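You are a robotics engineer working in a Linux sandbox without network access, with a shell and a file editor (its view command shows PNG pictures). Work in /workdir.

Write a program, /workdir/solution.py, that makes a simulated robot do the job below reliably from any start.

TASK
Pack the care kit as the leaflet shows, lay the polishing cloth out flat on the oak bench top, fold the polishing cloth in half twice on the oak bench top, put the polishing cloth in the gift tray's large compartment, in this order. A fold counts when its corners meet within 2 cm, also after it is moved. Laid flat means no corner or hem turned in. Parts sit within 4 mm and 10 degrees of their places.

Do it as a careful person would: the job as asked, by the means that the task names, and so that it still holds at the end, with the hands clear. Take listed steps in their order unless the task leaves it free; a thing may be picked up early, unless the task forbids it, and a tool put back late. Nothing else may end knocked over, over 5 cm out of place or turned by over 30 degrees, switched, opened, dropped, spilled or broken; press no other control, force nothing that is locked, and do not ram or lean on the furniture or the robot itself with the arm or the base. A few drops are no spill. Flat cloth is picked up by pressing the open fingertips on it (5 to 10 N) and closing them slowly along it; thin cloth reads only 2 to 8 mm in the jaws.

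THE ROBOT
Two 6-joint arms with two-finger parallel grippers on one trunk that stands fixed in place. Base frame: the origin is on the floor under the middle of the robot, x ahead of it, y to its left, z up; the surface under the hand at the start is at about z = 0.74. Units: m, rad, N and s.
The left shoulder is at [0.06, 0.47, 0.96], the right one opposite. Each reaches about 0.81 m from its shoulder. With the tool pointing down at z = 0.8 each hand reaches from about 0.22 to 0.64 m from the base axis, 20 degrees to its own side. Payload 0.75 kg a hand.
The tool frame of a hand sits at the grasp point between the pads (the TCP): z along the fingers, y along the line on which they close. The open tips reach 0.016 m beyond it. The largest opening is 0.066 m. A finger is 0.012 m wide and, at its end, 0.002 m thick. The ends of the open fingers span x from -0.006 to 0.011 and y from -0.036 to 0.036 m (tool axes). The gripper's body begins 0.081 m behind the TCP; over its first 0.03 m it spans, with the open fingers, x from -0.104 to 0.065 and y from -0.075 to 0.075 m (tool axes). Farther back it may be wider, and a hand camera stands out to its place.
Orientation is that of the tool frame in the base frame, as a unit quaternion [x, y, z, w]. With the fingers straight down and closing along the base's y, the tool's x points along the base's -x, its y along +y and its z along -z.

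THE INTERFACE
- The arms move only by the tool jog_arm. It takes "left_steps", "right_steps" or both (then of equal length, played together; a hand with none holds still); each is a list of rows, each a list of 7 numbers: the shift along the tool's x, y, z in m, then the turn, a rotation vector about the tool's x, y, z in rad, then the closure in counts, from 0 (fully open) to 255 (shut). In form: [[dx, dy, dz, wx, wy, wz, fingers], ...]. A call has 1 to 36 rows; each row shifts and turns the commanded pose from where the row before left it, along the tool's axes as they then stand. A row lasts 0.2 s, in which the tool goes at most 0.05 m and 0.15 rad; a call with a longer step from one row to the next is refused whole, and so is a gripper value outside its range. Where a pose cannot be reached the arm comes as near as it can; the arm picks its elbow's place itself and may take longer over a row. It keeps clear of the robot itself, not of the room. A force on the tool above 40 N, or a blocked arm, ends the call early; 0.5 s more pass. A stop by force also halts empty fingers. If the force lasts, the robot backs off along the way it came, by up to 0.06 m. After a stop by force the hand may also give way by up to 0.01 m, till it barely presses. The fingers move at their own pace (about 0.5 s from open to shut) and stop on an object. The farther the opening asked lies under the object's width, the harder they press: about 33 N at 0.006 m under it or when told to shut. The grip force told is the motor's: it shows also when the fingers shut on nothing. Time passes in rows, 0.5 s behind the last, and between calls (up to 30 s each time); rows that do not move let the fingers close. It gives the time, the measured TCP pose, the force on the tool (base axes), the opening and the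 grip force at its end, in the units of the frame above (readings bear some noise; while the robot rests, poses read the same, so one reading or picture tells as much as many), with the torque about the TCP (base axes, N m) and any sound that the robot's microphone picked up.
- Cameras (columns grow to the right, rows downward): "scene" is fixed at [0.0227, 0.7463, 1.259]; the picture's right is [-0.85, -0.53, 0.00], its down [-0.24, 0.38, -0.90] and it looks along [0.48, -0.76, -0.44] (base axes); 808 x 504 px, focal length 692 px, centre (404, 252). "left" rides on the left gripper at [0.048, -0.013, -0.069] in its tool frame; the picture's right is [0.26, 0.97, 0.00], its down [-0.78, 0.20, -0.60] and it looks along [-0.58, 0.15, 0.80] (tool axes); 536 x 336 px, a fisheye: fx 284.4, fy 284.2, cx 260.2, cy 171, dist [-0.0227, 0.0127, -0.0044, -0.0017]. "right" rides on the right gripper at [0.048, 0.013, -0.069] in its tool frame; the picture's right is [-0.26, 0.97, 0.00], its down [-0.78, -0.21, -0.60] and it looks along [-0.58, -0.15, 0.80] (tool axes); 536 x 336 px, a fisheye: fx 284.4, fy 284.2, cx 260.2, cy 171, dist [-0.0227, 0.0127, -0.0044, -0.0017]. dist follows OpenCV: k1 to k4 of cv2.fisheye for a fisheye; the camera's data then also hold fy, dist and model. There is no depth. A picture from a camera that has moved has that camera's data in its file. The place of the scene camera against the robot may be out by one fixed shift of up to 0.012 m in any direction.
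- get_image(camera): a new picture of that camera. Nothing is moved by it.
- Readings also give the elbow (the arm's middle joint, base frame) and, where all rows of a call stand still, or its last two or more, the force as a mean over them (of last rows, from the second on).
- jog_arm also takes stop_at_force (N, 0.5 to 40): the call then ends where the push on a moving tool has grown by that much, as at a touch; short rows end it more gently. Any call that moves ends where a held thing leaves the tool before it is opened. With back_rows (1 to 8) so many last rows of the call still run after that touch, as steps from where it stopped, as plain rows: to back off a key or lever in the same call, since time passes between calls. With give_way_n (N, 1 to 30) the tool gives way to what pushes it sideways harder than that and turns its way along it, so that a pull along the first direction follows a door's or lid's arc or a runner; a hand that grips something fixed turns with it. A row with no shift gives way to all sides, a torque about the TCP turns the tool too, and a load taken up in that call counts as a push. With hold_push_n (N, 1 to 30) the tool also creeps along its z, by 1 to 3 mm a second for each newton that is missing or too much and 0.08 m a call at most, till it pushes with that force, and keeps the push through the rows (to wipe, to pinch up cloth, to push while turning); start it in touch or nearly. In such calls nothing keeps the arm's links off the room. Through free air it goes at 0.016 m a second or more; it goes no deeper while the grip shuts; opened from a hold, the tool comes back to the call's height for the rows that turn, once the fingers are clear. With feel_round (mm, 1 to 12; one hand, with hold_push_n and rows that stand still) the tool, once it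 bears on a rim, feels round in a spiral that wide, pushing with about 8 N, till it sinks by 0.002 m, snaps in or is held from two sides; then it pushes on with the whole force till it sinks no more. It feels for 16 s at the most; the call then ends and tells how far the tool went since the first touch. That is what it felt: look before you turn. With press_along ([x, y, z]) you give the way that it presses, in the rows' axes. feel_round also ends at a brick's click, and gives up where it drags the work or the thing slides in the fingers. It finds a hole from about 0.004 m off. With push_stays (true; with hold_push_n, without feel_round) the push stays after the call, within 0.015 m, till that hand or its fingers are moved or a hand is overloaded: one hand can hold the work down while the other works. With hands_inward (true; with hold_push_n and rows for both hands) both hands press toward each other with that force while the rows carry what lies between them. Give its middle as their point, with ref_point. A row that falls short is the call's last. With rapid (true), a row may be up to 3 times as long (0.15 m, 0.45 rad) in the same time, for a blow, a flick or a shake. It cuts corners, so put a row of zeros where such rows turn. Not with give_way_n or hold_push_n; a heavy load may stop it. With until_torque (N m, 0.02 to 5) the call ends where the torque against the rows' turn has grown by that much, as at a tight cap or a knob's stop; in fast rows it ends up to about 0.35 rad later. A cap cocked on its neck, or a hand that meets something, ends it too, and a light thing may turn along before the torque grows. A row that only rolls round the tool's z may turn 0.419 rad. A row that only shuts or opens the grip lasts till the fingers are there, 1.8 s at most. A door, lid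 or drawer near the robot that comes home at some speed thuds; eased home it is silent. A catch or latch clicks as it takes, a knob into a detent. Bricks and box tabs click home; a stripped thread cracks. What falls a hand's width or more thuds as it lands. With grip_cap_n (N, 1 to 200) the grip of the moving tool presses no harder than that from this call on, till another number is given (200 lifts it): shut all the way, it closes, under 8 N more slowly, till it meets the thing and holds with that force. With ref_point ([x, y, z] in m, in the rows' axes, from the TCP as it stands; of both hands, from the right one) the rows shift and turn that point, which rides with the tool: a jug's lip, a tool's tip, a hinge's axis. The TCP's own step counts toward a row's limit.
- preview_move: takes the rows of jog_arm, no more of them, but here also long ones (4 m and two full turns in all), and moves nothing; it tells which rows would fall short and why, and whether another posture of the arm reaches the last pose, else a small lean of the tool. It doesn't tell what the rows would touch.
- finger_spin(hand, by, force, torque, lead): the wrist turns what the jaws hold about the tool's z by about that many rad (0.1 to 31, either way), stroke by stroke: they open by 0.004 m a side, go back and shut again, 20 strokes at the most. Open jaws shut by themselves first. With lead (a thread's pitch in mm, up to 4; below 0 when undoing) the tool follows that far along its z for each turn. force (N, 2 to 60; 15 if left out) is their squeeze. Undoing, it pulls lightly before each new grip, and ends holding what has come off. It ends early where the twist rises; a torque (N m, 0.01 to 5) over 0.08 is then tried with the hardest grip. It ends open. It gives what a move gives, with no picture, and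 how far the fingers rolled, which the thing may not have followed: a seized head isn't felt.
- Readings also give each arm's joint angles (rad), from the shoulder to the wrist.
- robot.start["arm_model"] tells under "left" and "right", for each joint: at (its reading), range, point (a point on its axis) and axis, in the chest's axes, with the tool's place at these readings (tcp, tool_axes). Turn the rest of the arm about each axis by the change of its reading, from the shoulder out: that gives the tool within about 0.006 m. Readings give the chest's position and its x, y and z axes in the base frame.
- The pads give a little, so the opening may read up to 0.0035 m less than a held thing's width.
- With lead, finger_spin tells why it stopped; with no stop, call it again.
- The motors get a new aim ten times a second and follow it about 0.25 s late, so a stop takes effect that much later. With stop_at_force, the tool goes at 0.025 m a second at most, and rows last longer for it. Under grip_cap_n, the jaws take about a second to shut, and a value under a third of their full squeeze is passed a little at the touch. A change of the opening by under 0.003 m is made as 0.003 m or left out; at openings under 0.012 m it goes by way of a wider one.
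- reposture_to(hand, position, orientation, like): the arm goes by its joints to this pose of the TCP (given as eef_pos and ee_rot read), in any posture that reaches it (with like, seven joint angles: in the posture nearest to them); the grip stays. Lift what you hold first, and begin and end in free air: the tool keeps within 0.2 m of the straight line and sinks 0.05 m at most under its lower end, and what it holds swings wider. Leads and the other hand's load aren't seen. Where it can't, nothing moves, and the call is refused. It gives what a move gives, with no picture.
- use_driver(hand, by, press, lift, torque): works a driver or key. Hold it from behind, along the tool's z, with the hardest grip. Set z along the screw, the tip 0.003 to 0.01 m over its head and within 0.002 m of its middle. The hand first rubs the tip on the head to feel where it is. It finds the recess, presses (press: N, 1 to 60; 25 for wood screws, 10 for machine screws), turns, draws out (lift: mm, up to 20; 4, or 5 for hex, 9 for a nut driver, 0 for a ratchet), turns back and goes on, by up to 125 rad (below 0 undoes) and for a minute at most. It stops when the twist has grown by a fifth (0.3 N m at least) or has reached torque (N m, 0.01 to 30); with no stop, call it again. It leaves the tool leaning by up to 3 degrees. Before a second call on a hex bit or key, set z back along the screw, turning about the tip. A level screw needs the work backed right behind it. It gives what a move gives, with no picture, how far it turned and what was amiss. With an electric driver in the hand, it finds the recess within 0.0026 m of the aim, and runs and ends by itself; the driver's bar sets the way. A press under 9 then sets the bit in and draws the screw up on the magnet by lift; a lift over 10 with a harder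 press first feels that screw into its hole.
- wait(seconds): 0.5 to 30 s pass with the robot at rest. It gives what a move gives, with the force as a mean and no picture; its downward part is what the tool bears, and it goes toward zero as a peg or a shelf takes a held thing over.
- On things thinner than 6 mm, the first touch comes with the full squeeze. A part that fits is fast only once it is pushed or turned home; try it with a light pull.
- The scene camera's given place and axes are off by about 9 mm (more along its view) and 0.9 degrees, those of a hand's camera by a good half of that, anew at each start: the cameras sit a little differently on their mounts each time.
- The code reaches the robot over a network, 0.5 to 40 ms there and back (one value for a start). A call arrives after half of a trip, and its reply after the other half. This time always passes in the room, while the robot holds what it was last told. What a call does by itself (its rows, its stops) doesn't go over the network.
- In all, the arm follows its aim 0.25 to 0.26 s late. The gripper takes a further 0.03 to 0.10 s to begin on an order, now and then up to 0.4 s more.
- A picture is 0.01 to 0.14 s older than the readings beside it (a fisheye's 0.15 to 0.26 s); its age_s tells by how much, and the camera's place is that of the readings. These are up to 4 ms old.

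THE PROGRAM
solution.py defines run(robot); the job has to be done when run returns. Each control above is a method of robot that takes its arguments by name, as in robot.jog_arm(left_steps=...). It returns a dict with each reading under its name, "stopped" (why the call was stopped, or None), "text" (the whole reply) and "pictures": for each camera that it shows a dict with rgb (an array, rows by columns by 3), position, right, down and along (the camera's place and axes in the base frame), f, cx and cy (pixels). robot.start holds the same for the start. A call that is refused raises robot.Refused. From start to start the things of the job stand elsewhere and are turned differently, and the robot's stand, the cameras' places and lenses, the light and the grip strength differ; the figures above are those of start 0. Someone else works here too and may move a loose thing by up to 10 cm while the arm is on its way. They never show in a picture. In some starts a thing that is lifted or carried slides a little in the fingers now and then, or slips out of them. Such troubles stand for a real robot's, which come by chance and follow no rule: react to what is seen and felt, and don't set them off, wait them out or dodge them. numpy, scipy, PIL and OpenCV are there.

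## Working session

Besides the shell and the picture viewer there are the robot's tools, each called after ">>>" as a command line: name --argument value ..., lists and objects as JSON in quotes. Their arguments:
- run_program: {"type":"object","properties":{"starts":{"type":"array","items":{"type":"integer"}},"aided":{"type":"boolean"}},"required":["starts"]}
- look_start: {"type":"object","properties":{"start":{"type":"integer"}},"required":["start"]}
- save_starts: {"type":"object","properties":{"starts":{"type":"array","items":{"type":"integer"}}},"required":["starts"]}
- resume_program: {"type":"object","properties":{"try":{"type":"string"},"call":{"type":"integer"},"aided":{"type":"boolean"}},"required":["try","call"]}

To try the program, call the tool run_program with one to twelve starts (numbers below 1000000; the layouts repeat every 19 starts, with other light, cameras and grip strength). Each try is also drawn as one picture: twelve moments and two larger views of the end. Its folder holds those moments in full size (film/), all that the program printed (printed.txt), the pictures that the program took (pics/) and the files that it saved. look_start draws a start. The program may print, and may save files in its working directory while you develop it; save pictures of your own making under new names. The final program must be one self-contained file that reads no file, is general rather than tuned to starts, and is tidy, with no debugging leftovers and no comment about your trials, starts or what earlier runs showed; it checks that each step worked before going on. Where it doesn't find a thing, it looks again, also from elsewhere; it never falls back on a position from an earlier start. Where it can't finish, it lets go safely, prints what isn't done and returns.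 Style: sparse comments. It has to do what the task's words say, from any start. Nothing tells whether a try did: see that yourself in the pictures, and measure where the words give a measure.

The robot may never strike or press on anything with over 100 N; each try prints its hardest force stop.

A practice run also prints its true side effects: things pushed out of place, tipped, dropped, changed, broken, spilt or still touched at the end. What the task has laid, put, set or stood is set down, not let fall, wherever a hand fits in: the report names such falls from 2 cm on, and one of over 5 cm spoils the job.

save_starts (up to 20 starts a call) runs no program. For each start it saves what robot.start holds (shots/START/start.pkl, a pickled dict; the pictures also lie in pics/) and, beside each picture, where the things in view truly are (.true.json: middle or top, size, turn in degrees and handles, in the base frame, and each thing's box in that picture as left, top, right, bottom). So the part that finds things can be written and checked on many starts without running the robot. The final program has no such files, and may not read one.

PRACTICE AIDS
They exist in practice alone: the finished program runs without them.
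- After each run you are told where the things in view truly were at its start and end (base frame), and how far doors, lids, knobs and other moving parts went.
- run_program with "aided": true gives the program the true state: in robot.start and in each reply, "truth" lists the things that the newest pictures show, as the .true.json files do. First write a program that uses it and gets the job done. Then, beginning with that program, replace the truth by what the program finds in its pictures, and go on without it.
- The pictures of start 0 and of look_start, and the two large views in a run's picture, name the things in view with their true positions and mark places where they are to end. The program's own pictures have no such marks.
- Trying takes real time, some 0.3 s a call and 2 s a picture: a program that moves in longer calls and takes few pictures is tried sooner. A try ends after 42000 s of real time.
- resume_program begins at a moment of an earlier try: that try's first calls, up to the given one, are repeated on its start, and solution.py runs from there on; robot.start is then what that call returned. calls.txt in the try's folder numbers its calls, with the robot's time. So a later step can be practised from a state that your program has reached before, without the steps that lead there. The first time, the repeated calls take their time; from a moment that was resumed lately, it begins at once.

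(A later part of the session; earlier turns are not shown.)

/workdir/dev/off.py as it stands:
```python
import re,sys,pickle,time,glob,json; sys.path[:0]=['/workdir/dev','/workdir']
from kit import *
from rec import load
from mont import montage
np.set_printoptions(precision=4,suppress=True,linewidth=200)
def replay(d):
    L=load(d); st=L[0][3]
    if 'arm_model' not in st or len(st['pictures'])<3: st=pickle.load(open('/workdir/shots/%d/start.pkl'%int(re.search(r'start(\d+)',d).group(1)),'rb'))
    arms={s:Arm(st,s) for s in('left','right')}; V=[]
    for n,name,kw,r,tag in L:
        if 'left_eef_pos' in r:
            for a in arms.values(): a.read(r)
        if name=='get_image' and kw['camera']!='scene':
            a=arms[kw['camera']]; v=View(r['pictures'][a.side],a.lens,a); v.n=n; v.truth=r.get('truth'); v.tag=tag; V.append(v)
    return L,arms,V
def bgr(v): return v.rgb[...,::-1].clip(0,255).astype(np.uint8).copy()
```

```bash
cd /workdir; cat src/k_outline.py
```

```text
class Corner:
    """A point of the cloth's outline that may be one of its own corners."""

    def __init__(self, outline, index):
        def along(a, b):
            return outline.points[(index + np.arange(a, b, np.sign(b))) % len(outline.points)]

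        def blur(a, b):
            return sample(outline.blur, outline.PLAN.cells(along(a, b))).mean()
        self.index, self.place, self.spoke = index, outline.points[index], outline.points[index] - outline.centre
        self.legs = [unit(along(12 * s, 22 * s).mean(0) - along(2 * s, 9 * s).mean(0)) for s in (1, -1)]
        self.angle, self.blur = angle(*self.legs), blur(-5, 5) + 0.23 * max(blur(3, 25), blur(-3, -25))

    def chance(self, tail):
        """Own corners tend to be square, to lie flat, to stand far out and to trail behind."""
        odds = math.exp(1.25 * unit(self.spoke) @ tail + 16 * norm(self.spoke) - 2.5 * abs(self.angle - 1.5) - 300 * self.blur - 0.3)
        return odds / (1 + odds)


class Outline:
    """The cloth as seen from above. Where the views disagree on its edge (`blur`), it is off the bench."""
    SIDE = 0.28
    PLAN = Plan((0.1, -0.8), (1.0, 0.8), 0.002)

    def __init__(self, views, z=BENCH_Z + 0.002):
        self.z = z
        cloth, ground, seen = np.any([self.classify(view) for view in views], 0)
        self.blur = cv2.distanceTransform(morph(cloth, cv2.MORPH_CLOSE, 2).astype(np.uint8), cv2.DIST_L2, 3) * self.PLAN.cell
        self.trace(cloth & ~ground)
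        self.hidden = self.PLAN.xy[morph(self.mask, cv2.MORPH_DILATE, 2) & ~seen]

    def classify(self, view):
        colours, seen = self.PLAN.lay(view, self.z)
        seen &= np.linalg.norm(self.PLAN.xy - view.c[:2], axis=-1) < 1.6 * (view.c[2] - self.z)
        return seen & is_cloth(colours), seen & (is_wood(colours) | is_tray(colours)), seen

    def trace(self, mask):
        mask = largest(morph(morph(mask, cv2.MORPH_CLOSE, 2), cv2.MORPH_OPEN, 1))
        self.mask = ndimage.binary_fill_holes(mask)
        self.share, self.corners = self.mask.sum() * (self.PLAN.cell / self.SIDE) ** 2, []
        if self.share < 0.04:
            return
        self.centre = at(self.PLAN.xy[self.mask].mean(0), 0)
        ring = cv2.findContours(self.mask.astype(np.uint8), cv2.RETR_EXTERNAL, cv2.CHAIN_APPROX_NONE)[0][0][:, 0]
        ring = ndimage.gaussian_filter1d(self.PLAN.places(ring), 0.8, axis=0, mode="wrap")
        run = np.r_[0, np.cumsum(np.linalg.norm(np.diff(ring, axis=0), axis=1))]
        marks = np.arange(0, run[-1], self.PLAN.cell)
        self.points = np.column_stack([np.interp(marks, run, ring[:, 0]), np.interp(marks, run, ring[:, 1]), 0 * marks])
        before, after = unit(self.points - np.roll(self.points, 12, 0)), unit(np.roll(self.points, -12, 0) - self.points)
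        bend = np.arctan2(np.cross(before, after)[:, 2], (before * after).sum(1))
        bend *= np.sign(bend.sum())
        peaks = (bend > 0.65) & (bend == ndimage.maximum_filter1d(bend, 25, mode="wrap"))
        self.corners = [Corner(self, i) for i in np.flatnonzero(peaks)]

    def refresh(self, view):
        """Takes a close picture's word for what it shows; tells whether the cloth is still where it was."""
        cloth, ground, _ = self.classify(view)
        changed = (cloth & ~self.mask) | (ground & self.mask)
        self.trace(cloth | (self.mask & ~ground))
        return self.share >= 0.04 and not morph(changed, cv2.MORPH_OPEN, 9).any()

    def extreme(self, direction):
        return self.points[np.argmax(self.points @ direction)]

    def inside(self, margin):
        """Places on the cloth that keep a margin from its edge, or as much of one as there is."""
        depth = cv2.distanceTransform(self.mask.astype(np.uint8), cv2.DIST_L2, 5) * self.PLAN.cell
        places = self.PLAN.xy[depth >= min(margin, 0.7 * depth.max())]
        return np.column_stack([places, np.zeros(len(places))])

    def covers(self, place):
        return sample(self.mask.astype(np.float32), self.PLAN.cells(place)) > 0.5

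    def hem(self, place, outward):
        """Where the cloth ends on the line through a place."""
        line = at(place, 0) + np.arange(-0.08, 0.08, 0.001)[:, None] * outward
        inside = self.covers(line)
        if not inside.any():
            raise Trouble("the cloth's hem is not where it was")
        return line[inside][-1]

    def corner(self, a, b):
        """Where the edges that face two directions meet."""
        tip = self.extreme(a + b)
        return self.hem(tip - 0.025 * b, a) @ a * a + self.hem(tip - 0.025 * a, b) @ b * b

    def beside(self, corner, offset):
        """The place at an offset from a corner that may have slid a little since it was seen."""
        alike = [c for c in self.corners if norm(c.place - corner.place) < 0.03 and abs(c.angle - corner.angle) < 0.5]
        return min(alike, key=lambda c: norm(c.place - corner.place), default=corner).place + offset

    def is_hem(self, a, b):
        """Whether one whole hem runs straight between two corners."""
        across, (i, j) = np.cross(UP, unit(b.place - a.place)), sorted((a.index, b.index))
        off = np.abs((self.points - a.place) @ across)
        bulge = min(off[i:j].max(), np.r_[off[j:], off[:i]].max())
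        return bulge < 0.025 and 0.19 < norm(b.place - a.place) < 0.295 and min(a.angle, b.angle) > 0.75

    def straight_edge(self, corners):
        """A place well along the longest straight edge that leaves one of the corners, and the way inward there."""
        def run(index, sense):
            line = self.points[(index + sense * np.arange(3, 76)) % len(self.points)]
            count = max(n for n in range(1, len(line)) if np.abs(np.cross(line[:n] - line[0], unit(line[n] - line[0]))).max() < 0.004)
            return line[:count + 1]
        line = max((run(k, sense) for k in [c.index for c in corners] or [0] for sense in (1, -1)), key=len)
        inward = np.cross(UP, unit(line[-1] - line[0]))
        return line[-len(line) // 8], inward * np.sign(inward @ (self.centre - line[-1]))

    def yaw(self):
        return wrap(4 * math.radians(cv2.minAreaRect((self.points[:, :2] * 1000).astype(np.float32))[2])) / 4

    def square(self):
        """The corners that the cloth would have if it lay quite flat."""
        middle, _, degrees = cv2.minAreaRect((self.points[:, :2] * 1000).astype(np.float32))
        return np.array([at(corner, 0) for corner in rectangle(np.array(middle) / 1000, math.radians(degrees), self.SIDE / 2)])

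    def misses(self, places):
        outside = cv2.distanceTransform((~self.mask).astype(np.uint8), cv2.DIST_L2, 5) * self.PLAN.cell
        return sample(outside, self.PLAN.cells(places))

    def shortfall(self):
        """How far the cloth falls short of a full square at worst, and toward which side."""
        rim = np.linspace(self.square(), np.roll(self.square(), 1, 0), 12, endpoint=False).reshape(-1, 3)
        misses = self.misses(rim)
        return misses.max(), unit(rim[np.argmax(misses)] - self.centre)

    def curled(self):
        """Those corners of the full square at which the cloth falls short or stands up."""
        def blur(corner):
            return sample(self.blur, self.PLAN.cells(self.points[np.argsort(np.linalg.norm(self.points - corner, axis=1))[:20]])).max()
        return [corner for corner in self.square() if self.misses(corner) > 0.0145 or blur(corner) > 0.005]

    def flat(self):
        square = sum(c.angle < 1.95 for c in self.corners) == len(self.corners) == 4
        return square and self.share > 0.915 and self.shortfall()[0] < 0.02

    def slide(self, views, outward, depth, farthest):
        """Finds how the cloth's end toward `outward` has slid inward; gives the map from old places to new."""
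        end = self.points @ outward > self.extreme(outward) @ outward - depth
        normal = np.cross(UP, unit(np.roll(self.points, -3, 0) - np.roll(self.points, 3, 0)))[end][::2]
        points = self.points[end][::2]
        normal *= np.sign(((points - self.centre) * normal).sum())
        cloth, ground, _ = np.any([self.classify(view) for view in views], 0)
        field = cv2.GaussianBlur(np.where(ground, -1, cloth).astype(np.float32), (0, 0), 2)
        middle, across = points.mean(0), np.cross(UP, outward)
        shifts = np.array([b * across - a * outward for a in np.arange(-0.01, farthest, 0.002)
                           for b in np.arange(-0.024, 0.025, 0.002)])
        best = (-np.inf,)
        for turn in np.arange(-0.16, 0.161, 0.01):
            inner, outer = (sample(field, self.PLAN.cells((points + s * normal - middle) @ rz(turn).T + middle + shifts[:, None]))
                            for s in (-0.003, 0.005))
            score = (np.minimum(inner, -outer).clip(0) + inner.clip(None, 0)).sum(1)
            best = max(best, (score.max(), turn, np.argmax(score)))
        if best[0] < 6:
            raise Trouble("the cloth's far hem is out of sight")
        return lambda p: rz(best[1]) @ (p - middle) + middle + shifts[best[2]]
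```

```bash
cd /workdir/dev; cat s3.py; python3 s3.py 106;  python3 s3.py 107; diff ../tmp/src_105/m_folds.py ../src/m_folds.py; ls ../runs | tail -50 | tr '\n' ' '; df -h /workdir | tail -1
```

```text
import re,glob,sys,numpy as np
def C(l): return np.array(eval(re.search(r'\[\[\S*\]\]',l).group(0)),float)
f=lambda v:str(np.round(v).astype(int).tolist()).replace(' ','')
print('tips-L1 | L2-L1 | L3,L4 - tips at release | moved L1 L3 L4 | left tips - right tips')
for run in sys.argv[1:]:
  for d in sorted(glob.glob('/workdir/runs/%s_*'%run)):
    L=open(d+'/log.txt').read().split('\n'); g=lambda p:[l for l in L if p in l and 'RAISED' not in l]
    if not g('second_fold@'): continue
    l=g('release')[-1]; T=np.array([eval(x) for x in re.findall(r'\[[^\[\]]*\]',l)[:2]]); r=C(l); e=C(g('second_fold@')[0]); s=C(g('take_fold@')[0])
    o=np.argsort(s[:,0]); L4,L3=sorted(o[:2],key=lambda i:s[i,2]); L1,L2=sorted(o[2:],key=lambda i:s[i,2])
    print(run,d.split('start')[1].rjust(2),f(T[1]-r[L1]),f(r[L2]-r[L1]),'|',f(r[[L3,L4]]-T[1]),'|',f((e-r)[[L1,L3,L4]]),'|',f(T[0]-T[1]),g('take_end@')[0].split()[4])
tips-L1 | L2-L1 | L3,L4 - tips at release | moved L1 L3 L4 | left tips - right tips
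106  0 [-23,20,13] [-10,-12,4] | [[23,-25,12],[13,-27,13]] | [[0,-8,-1],[15,-3,-25],[11,1,-11]] | [1,94,7] w2.7/2.3
106  1 [-19,32,13] [2,9,6] | [[5,-29,7],[9,-28,15]] | [[0,-3,0],[18,0,-4],[16,4,-12]] | [12,96,3] w2.4/2.4
106 11 [-19,36,11] [5,6,1] | [[15,-31,2],[17,-30,14]] | [[1,-3,0],[5,-2,0],[7,-2,-8]] | [7,94,5] w2.2/2.8
106  4 [-18,27,12] [-12,-4,7] | [[18,-28,9],[3,-27,15]] | [[3,0,0],[8,2,-15],[10,6,-1]] | [9,94,5] w2.3/2.3
106  6 [-18,21,14] [-9,-3,0] | [[20,-27,9],[3,-19,-3]] | [[8,-5,0],[7,-13,-19],[8,-12,2]] | [6,99,8] w2.0/2.3
106  7 [-26,25,12] [2,7,3] | [[18,-30,6],[16,-27,16]] | [[1,-15,0],[13,-15,-5],[11,-11,0]] | [5,97,9] w2.5/2.5
106  8 [-25,24,12] [-8,-3,2] | [[19,-31,10],[11,-33,13]] | [[1,8,0],[16,18,-3],[11,19,-1]] | [8,96,7] w2.2/2.2
106  9 [-14,38,12] [2,6,1] | [[17,-21,-3],[12,-29,10]] | [[-1,-1,0],[1,-6,-6],[4,2,-16]] | [8,95,4] w2.2/2.5
tips-L1 | L2-L1 | L3,L4 - tips at release | moved L1 L3 L4 | left tips - right tips
107  0 [-23,30,11] [-26,-15,2] | [[12,-27,3],[-122,69,-11]] | [[-3,-11,-1],[25,-2,-6],[8,3,-1]] | [7,88,5] w2.3/1.8
107 10 [-10,22,12] [14,1,5] | [[17,-33,1],[23,1,24]] | [[-2,-3,0],[0,-1,-10],[15,-5,-34]] | [3,101,8] w2.4/2.6
107 12 [-25,5,14] [-8,-21,0] | [[12,-17,11],[21,-36,4]] | [[-1,-2,0],[10,6,-7],[10,5,-3]] | [-4,92,4] w4.4/2.3
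107 13 [-21,31,13] [0,7,2] | [[14,-34,8],[12,-30,15]] | [[-2,-12,0],[6,-7,2],[2,-3,8]] | [10,96,7] w2.0/2.3
107 15 [-22,38,12] [0,8,2] | [[10,-31,5],[13,-35,13]] | [[-4,-4,0],[4,-5,-10],[-1,-7,-13]] | [13,92,9] w2.1/2.3
107  2 [-24,24,13] [7,10,1] | [[8,-29,10],[18,-27,23]] | [[-1,-5,1],[5,-7,-10],[7,-10,-9]] | [-12,95,7] w2.7/2.7
107  4 [-15,19,8] [12,-5,-1] | [[14,1,17],[5,-25,7]] | [[2,2,-1],[22,4,-23],[6,-1,-7]] | [-4,93,5] w2.1/2.3
4a5
>     TWIST, SPAN = 0.2, 0.04
26c27
<         facing = self.side_by_side({arm: (place(arm), bearing(out)) for arm in (helper, main)}, 0.04, 0.0)
---
>         facing = self.side_by_side({arm: (place(arm), bearing(out) + self.side * self.TWIST) for arm in (helper, main)}, self.SPAN, 0.2)
29c30
<         rig.move({arm: [tip_pose(place(arm), h, R) for h in (0.05, 0.016)] for arm, R in facing.items()}, 0.08, opening=0.04, trust=1)
---
>         rig.move({arm: [tip_pose(place(arm), h, R) for h in (0.05, 0.016)] for arm, R in facing.items()}, 0.08, opening=self.SPAN, trust=1)
31c32
<         self.press(main, [(main.aim(), 0.04)] * 4, 5)
---
>         self.press(main, [(main.aim(), self.SPAN)] * 4, 5)
62c63
<             self.hover(arm, outline.hem(place, -inward), R, 0.04)
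---
>             self.hover(arm, outline.hem(place(), -inward), R, 0.04)
64c65
<             edge = outline.hem(place, -inward)
---
>             edge = outline.hem(place(), -inward)
79c80
<         depth = self.take_fold(helper, outline, outline.corner(-ahead, -out) + 0.014 * ahead, out)
---
>         depth = self.take_fold(helper, outline, lambda: outline.corner(-ahead, -out) + 0.014 * ahead, out)
87c88
<         clamp = outline.corner(-ahead, out) - 0.027 * out + 0.014 * ahead
---
>         clamp = outline.corner(-ahead, out) - 0.027 * out + 0.017 * ahead
100c101
<         goals = {helper: before.corner(ahead, -out) + self.take_end(outline) * out, main: before.corner(ahead, out) - 0.024 * out}
---
>         goals = {helper: before.corner(ahead, -out) + self.take_end(outline) * out, main: before.corner(ahead, out) - 0.021 * out}
123c124,125
<         rig.grip(goals, 0.02, 2)
---
>         rig.play({arm: self.rows(arm, [((p + (arm is main) * R[:, 1] * np.sign(R[2, 1]) * w / 2, R), w) for w in (0.009, 0.018)])
>                   for arm in goals for p, R in [arm.aim()]}, trust=0)
125c127
<                         for far, rise in ((0.015, 0.002), (0.033, 0.008), (0.033, 0.06))]
---
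>                         for far, rise in ((0.015, 0.004), (0.032, 0.012), (0.036, 0.06))]
129,133d130
<     def press_corners(self, outline, way):
<         """Presses down the packet's corner that points a way."""
<         corner = max(((outline.corner(a * ahead, b * out) for ahead, out in [self.axes(outline)] for a in (-1, 1) for b in (-1, 1))), key=way.__matmul__)
<         self.smooth(self.main, corner, unit(corner - outline.centre), 0.005)
< 
139c136
<         self.take_fold(arm, outline, outline.centre - 0.07 * out, out)
---
>         self.take_fold(arm, outline, lambda: outline.centre - 0.07 * out, out)
147a145,154
> 
>     def pat(self, outline):
>         """Pats down the loose corners of the packet in the tray."""
>         arm, (ahead, out) = self.main, self.axes(outline)
>         corner, way = outline.corner(-ahead, out), unit(out - ahead)
>         R = self.stance(arm, [corner - 0.016 * way], [bearing(way) + k * math.pi for k in (1, 0)], 0.006, 0.4, 0.014)
>         self.hover(arm, corner - 0.026 * way, R, 0.006)
>         self.rig.move({arm: [tip_pose(corner - 0.026 * way, 0.04, R)]}, 0.08, trust=1, still=1)
>         self.rig.move({arm: [tip_pose(corner - inset * way, h, R) for inset, h in ((0.018, 0.022), (0.016, 0.008))]}, 0.04, trust=0, still=10)
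>         self.lift(arm)
104_start13 105_start13 106_start0 106_start1 106_start10 106_start11 106_start2 106_start3 106_start4 106_start5 106_start6 106_start7 106_start8 106_start9 107_start0 107_start10 107_start12 107_start13 107_start14 107_start15 107_start16 107_start17 107_start18 107_start2 107_start4 107_start6 108_start0 108_start1 108_start10 108_start11 108_start18 108_start2 108_start3 108_start4 108_start5 108_start7 108_start8 108_start9 109_start0 109_start1 109_start12 109_start13 109_start14 109_start16 109_start17 109_start3 109_start4 109_start5 109_start6 109_start8 /dev/vda        252G  7.6G   74G  10% /
```

```bash
cd /workdir/dev; cat ev.py; cat tracer.py; cat common.py; cat rec.py
```

```text
"""ev.py cols scale RUN starts(a,b) 'pattern:offs[:which]' ... : pictures relative to the last picture before a log line"""
from off import *
import re
ims=[];lab=[]
for k in sys.argv[4].split(','):
    d='/workdir/runs/%s_start%s'%(sys.argv[3],k); P=[(n,r['pictures']) for n,name,kw,r,tag in load(d) if name=='get_image']
    for spec in sys.argv[5:]:
        pat,offs,*w=spec.split(':'); N=[int(l.split()[0]) for l in open(d+'/log.txt') if re.search(pat,l)]
        if not N: continue
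        i=max(i for i,(n,_) in enumerate(P) if n<=N[int(w[0]) if w else -1])
        for o in map(int,offs.split(',')):
            n,ps=P[min(i+o,len(P)-1)]
            for c,p in ps.items():
                im=p['rgb'][...,::-1]; im=cv2.resize(im[60:250,430:733],(536,336)) if c=='scene' else im
                ims.append((255*(im/255)**.75).astype(np.uint8)); lab.append('%s:%d'%(k,n))
montage(ims,'/workdir/tmp/m.png',int(sys.argv[1]),float(sys.argv[2]),lab)
"""dev harness: traces kit methods into log.txt, saves states for resuming"""
import sys,os,re,time,pickle,functools,traceback,io; sys.path[:0]=['/workdir/dev']
import kit
from kit import *
from rec import Rec
np.set_printoptions(precision=4,suppress=True,linewidth=200)
class G: rec=None; depth=0; T={}; off=np.zeros(3); f=None; ctx={}; base=0
def mm(v): return np.round(np.asarray(v)*1000).astype(int).tolist()
def log(*a): print('%4d %4d'%(G.rec.n,G.rec.clock),' '*G.depth,*a,file=G.f,flush=True)
def truth(n):
    for t in G.rec.truth or []: G.T[t['name']]=t
    return G.T.get(n)
def cloth():
    c=truth('polishing cloth')
    return '' if not c else '%s %.2f'%(str(mm(np.array(c['own_corners'])+G.off-[0,0,.74])).replace(' ',''),c['lies_open'])
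def start_no(): return int(re.search(r'start(\d+)',os.getcwd()).group(1))
class P(pickle.Pickler):
    def persistent_id(s,o):
        if isinstance(o,Rec): return 'rec'
        if isinstance(o,View): return 'view'
kit.Lens.__getstate__=lambda s:{k:v for k,v in s.__dict__.items() if k!='grid'}
def _set(s,d): s.__dict__.update(d); s.grid=s.rays(np.dstack(np.meshgrid(np.arange(s.shape[1]),np.arange(s.shape[0]))))
kit.Lens.__setstate__=_set
class U(pickle.Unpickler):
    def persistent_load(s,k): return G.rec if k=='rec' else None
def save():
    with open('state%d.pkl'%G.rec.n,'wb') as f: P(f).dump((G.ctx,G.off,G.T))
def restore(d,n):
    G.ctx,G.off,G.T=U(open('/workdir/runs/%s/state%d.pkl'%(d,n),'rb')).load(); G.rec.n=n; return G.ctx
def begin(robot):
    G.rec=Rec(robot); G.f=open('log.txt','w'); return G.rec
def brief(r):
    if isinstance(r,Outline): return 'share %.2f'%r.share+(' c%s short %d '%(mm(r.centre[:2]),r.shortfall()[0]*1000) if r.share>.04 else '')
    if isinstance(r,Basket): return '%s %.0f'%(mm(r.place[:2]),math.degrees(r.yaw))
    if isinstance(r,np.ndarray): return str(mm(r)) if r.size<4 else ''
    if isinstance(r,Arm): return r.side
    if isinstance(r,(bool,np.bool_,str)): return str(r)
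    if isinstance(r,float): return '%.3f'%r
    if hasattr(r,'brief'): return r.brief()
    return ''
def trace(cls,names,saving=(),state=cloth):
    for n in names.split():
        def w(fn,n=n):
            @functools.wraps(fn)
            def g(s,*a,**k):
                if n in saving: save()
                n0=G.rec.n; G.depth+=1; tag=G.rec.tag; G.rec.tag=n
                try: r=fn(s,*a,**k)
                except Exception as e:
                    G.depth-=1; G.rec.tag=tag; log('%s@%d'%(n,n0),'RAISED',repr(e)[:110]); raise
                G.depth-=1; G.rec.tag=tag; log('%s@%d'%(n,n0),brief(a[0]) if a and isinstance(a[0],(Arm,str)) else '',brief(r),'w%.1f/%.1f'%tuple(x.width*1000 for x in s.rig.arms),state()); return r
            return g
        setattr(cls,n,w(getattr(cls,n)))
_follow=Rig.follow
def follow(s,tracks,*a,**k):
    for arm,t in tracks.items():
        t=[arm.goal]+list(t)
        if len(t)==2: t=list(np.linspace(t[0],t[1],6))
        t=t[::max(1,len(t)//12)]+t[-1:]
        pts=np.vstack([p+np.vstack([finger_points(round(arm.width,3)),HAND_BODY])@R.T for p,R in map(arm.pose,t)])
        for n,so in s.room.items():
            if n not in('bench','unseen') and so and n not in G.ctx.get('quiet',()):
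                g=min(x.gaps(pts).min() for x in so)
                if g<.003: log('  near',arm.side,n,round(g*1000))
    T={a:[a.goal]+list(tracks.get(a,[a.goal]*len(next(iter(tracks.values()))))) for a in s.arms}
    g=min(s.apart(s.left,a,b) for a,b in list(zip(T[s.left],T[s.right]))[::3])
    if g<0: log('  arms apart',round(g*1000))
    try: return _follow(s,tracks,*a,**k)
    except Stopped as e: log('  stopped',str(e)[:100]); raise
Rig.follow=follow
def guarded(fn):
    def run(robot):
        try: fn(robot)
        except Exception as ex:
            log('EXC',repr(ex),[(f.name,f.lineno) for f in traceback.extract_tb(ex.__traceback__) if f.name!='g'][1:])
    return run
def cached(rig):
    """calibration and bench of starts 0-18 from the stored survey"""
    E,pl,T=pickle.load(open('/workdir/tmp/cal%d.pkl'%start_no(),'rb')); bench,basket=pickle.load(open('/workdir/tmp/bench%d.pkl'%start_no(),'rb'))
    for a in rig.arms: a.errors=E[a.side]
    tray=Tray(pl); G.off=at(pl[:2]-T['gift tray']['centre'][:2],0); G.T=T
    rig.room.update(bench.solids,tray=tray.solids(),basket=basket.solids())
    return tray,bench,basket
def resume(robot,d,n,call=None):
    begin(robot); c=restore(d,n); rig=c['f'].rig
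    if call:
        G.rec.n=call
        for a in rig.arms: a.read(robot.start); a.rest(); a.opening=0 if a.width<.02 else a.width
    return c
def pic(*cs):
    for c in cs or ['scene']: G.rec.get_image(camera=c)
    log('pic',*[mm(a.tips()-[0,0,.74]) for a in G.ctx['f'].rig.arms],cloth())
def stepwise(rig,*cs):
    mv=rig.move
    def move(paths,*a,**k):
        for i in range(len(next(iter(paths.values())))):
            mv({x:p[i:i+1] for x,p in paths.items()},*a,**k); pic(*cs)
    rig.move=move
import sys,time,pickle,os; sys.path[:0]=['/workdir/dev']
from kit import *
from rec import Rec
np.set_printoptions(precision=4,suppress=True,linewidth=200)
def save(rig,tray,name):
    if not os.environ.get('DRY'): pickle.dump(([a.__dict__ for a in rig.arms],tray.place),open('/workdir/tmp/'+name+'.pkl','wb'))
def restore(rig,name):
    ds,pl=pickle.load(open('/workdir/tmp/'+name+'.pkl','rb'))
    for a,d in zip(rig.arms,ds): a.__dict__.update({k:v for k,v in d.items() if k not in('chain','lens','load')})
    return Tray(pl)
def guarded(fn):
    def run(robot):
        try: fn(robot)
        except Exception as ex:
            import traceback
            print('EXC',repr(ex),[(f.name,f.lineno) for f in traceback.extract_tb(ex.__traceback__)][1:])
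    return run
def variant():
    v=open('/workdir/tmp/var').read().split()
    if not os.environ.get('DRY'): open('/workdir/tmp/var','w').write(' '.join(v[1:]+v[:1]))
    return os.environ.get('V',v[0])
import glob,pickle,time,cv2,numpy as np
class Rec:
    """dev proxy: logs every call"""
    def __init__(s,robot):
        s.r=robot; s.start=robot.start; s.Refused=robot.Refused; s.n=0; s.clock=0; s.tag=''
        s.f=open('log.pkl','wb'); s.dump('start',{},robot.start); s.truth=robot.start.get('truth'); s.t0=time.time()
    def dump(s,name,kw,r):
        r=dict(r); r['pictures']={c:{**p,'rgb':cv2.imencode('.png',np.asarray(p['rgb']),[cv2.IMWRITE_PNG_COMPRESSION,1])[1]} for c,p in r.get('pictures',{}).items()}
        if s.f.tell()>35e6: s.f=open('log_%05d.pkl'%s.n,'wb')
        pickle.dump((s.n,name,kw,r,s.tag),s.f); s.f.flush()
    def __getattr__(s,name):
        fn=getattr(s.r,name)
        def call(**kw):
            s.n+=1
            r=fn(**kw)
            if r.get('truth'): s.truth=r['truth']
            if 'clock' in r: s.clock=r['clock']; s.last=r
            s.dump(name,kw,r); return r
        return call
def load(d):
    out=[]
    for p in [d+'/log.pkl']+sorted(glob.glob(d+'/log_*.pkl')):
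      with open(p,'rb') as f:
        while True:
            try: x=pickle.load(f)
            except Exception: break
            for p in x[3]['pictures'].values(): p['rgb']=cv2.imdecode(p['rgb'],1)
            out.append(x)
    return out
```

```bash
cd /workdir/dev; python3 ev.py 4 0.72 109 16,4,1,14,6 'release:-2,-1,0,2'
```

```text
(no output)
```

View /workdir/tmp/m.png

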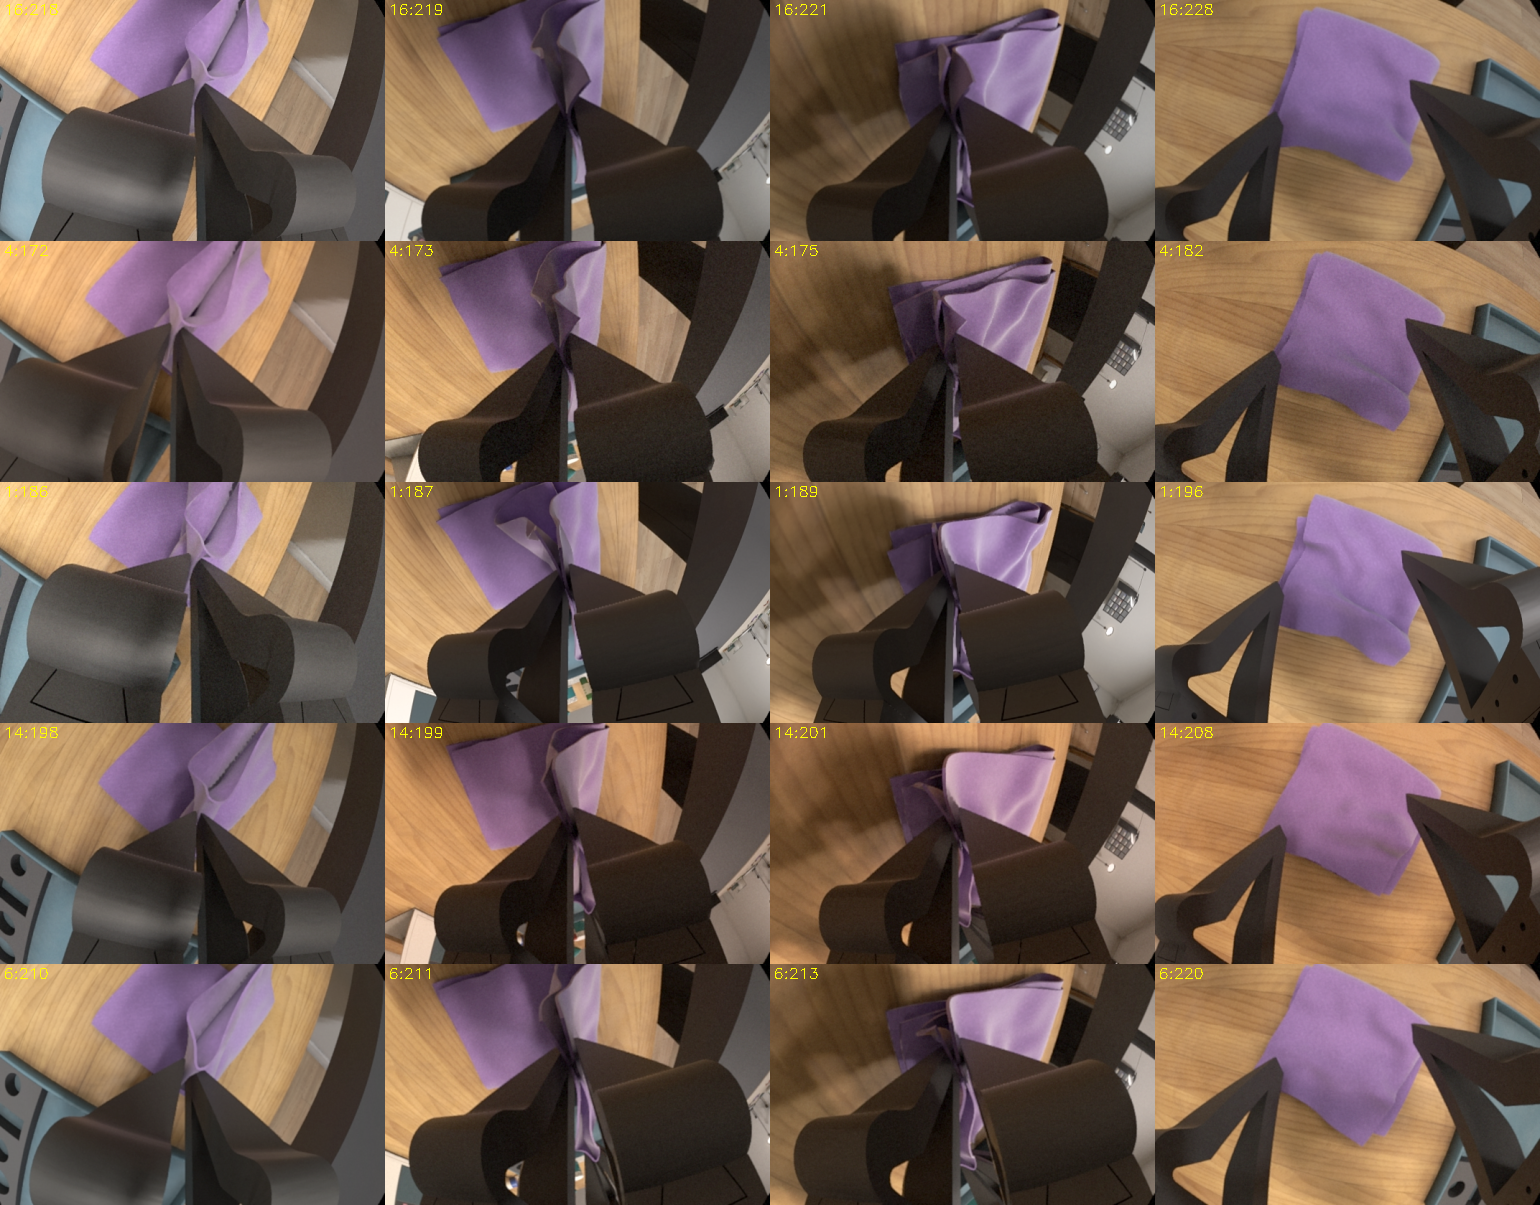

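```bash
cd /workdir/dev; cat q.py; cat off.py | head -60; cat s8.py
```

```text
"""q.py RUN_START first last: tips, force, width per call"""
from off import *
import tracer
from tracer import mm
r,s=sys.argv[1].split('_'); d='/workdir/runs/%s_start%s'%(r,s); a,b=map(int,sys.argv[2:4])
f=tracer.U(open(sorted(glob.glob(d+'/state*.pkl'),key=len)[-1],'rb')).load()[0]['f']
for k,name,kw,rep,tag in load(d):
    if a<=k<=b and name!='get_image':
        for x in f.rig.arms:
            x.read(rep)
            if x.side+'_steps' in kw: print(k,tag,x.side,len(kw[x.side+'_steps']),mm(x.tips()-[0,0,.74]),x.force,'%.1f'%(x.width*1000),x.q.round(2),rep['stopped'] or '',kw.get('hold_push_n',''))
import re,sys,pickle,time,glob,json; sys.path[:0]=['/workdir/dev','/workdir']
from kit import *
from rec import load
from mont import montage
np.set_printoptions(precision=4,suppress=True,linewidth=200)
def replay(d):
    L=load(d); st=L[0][3]
    if 'arm_model' not in st or len(st['pictures'])<3: st=pickle.load(open('/workdir/shots/%d/start.pkl'%int(re.search(r'start(\d+)',d).group(1)),'rb'))
    arms={s:Arm(st,s) for s in('left','right')}; V=[]
    for n,name,kw,r,tag in L:
        if 'left_eef_pos' in r:
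            for a in arms.values(): a.read(r)
        if name=='get_image' and kw['camera']!='scene':
            a=arms[kw['camera']]; v=View(r['pictures'][a.side],a.lens,a); v.n=n; v.truth=r.get('truth'); v.tag=tag; V.append(v)
    return L,arms,V
def bgr(v): return v.rgb[...,::-1].clip(0,255).astype(np.uint8).copy()
"""top pair minus bottom pair (u=toward free side, v=toward free end) by stage of stow"""
import re,glob,sys,numpy as np
def C(l): return np.array(eval(re.search(r'\[\[\S*\]\]',l).group(0)),float)
f=lambda v:str(np.round(v).astype(int).tolist()).replace(' ','').ljust(9)
X=[]
for run in sys.argv[1:]:
  for d in sorted(glob.glob('/workdir/runs/%s_*'%run)):
    L=open(d+'/log.txt').read().split('\n'); g=lambda p:[l for l in L if p in l and 'RAISED' not in l]
    if not g('stow@'): continue
    i=L.index(g('take_end@')[-1]); s=C([l for l in L[:i] if 'take_fold@' in l][-1]); o=np.argsort(s[:,0]); r=[]
    for l,M in ((g('release')[-1],0),(g('second_fold@')[-1],0),(g('turn@')[-1],1),(g('take_fold@')[-1],1),(g('stow@')[-1],1)):
        c=C(l); e=c[o[:2]].mean(0)-c[o[2:]].mean(0); r.append([-e[0],-e[1]] if M else [-e[1],e[0]])
    if np.abs(r).max()<40: X.append(r); print(d.split('/')[-1].replace('start','').ljust(7),*map(f,r))
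X=np.array(X); print('mean   ',*map(f,X.mean(0))); print('sd     ',*map(f,X.std(0))); D=np.diff(X,axis=1); print('dmean            ',*map(f,D.mean(0))); print('dsd              ',*map(f,D.std(0)))
```

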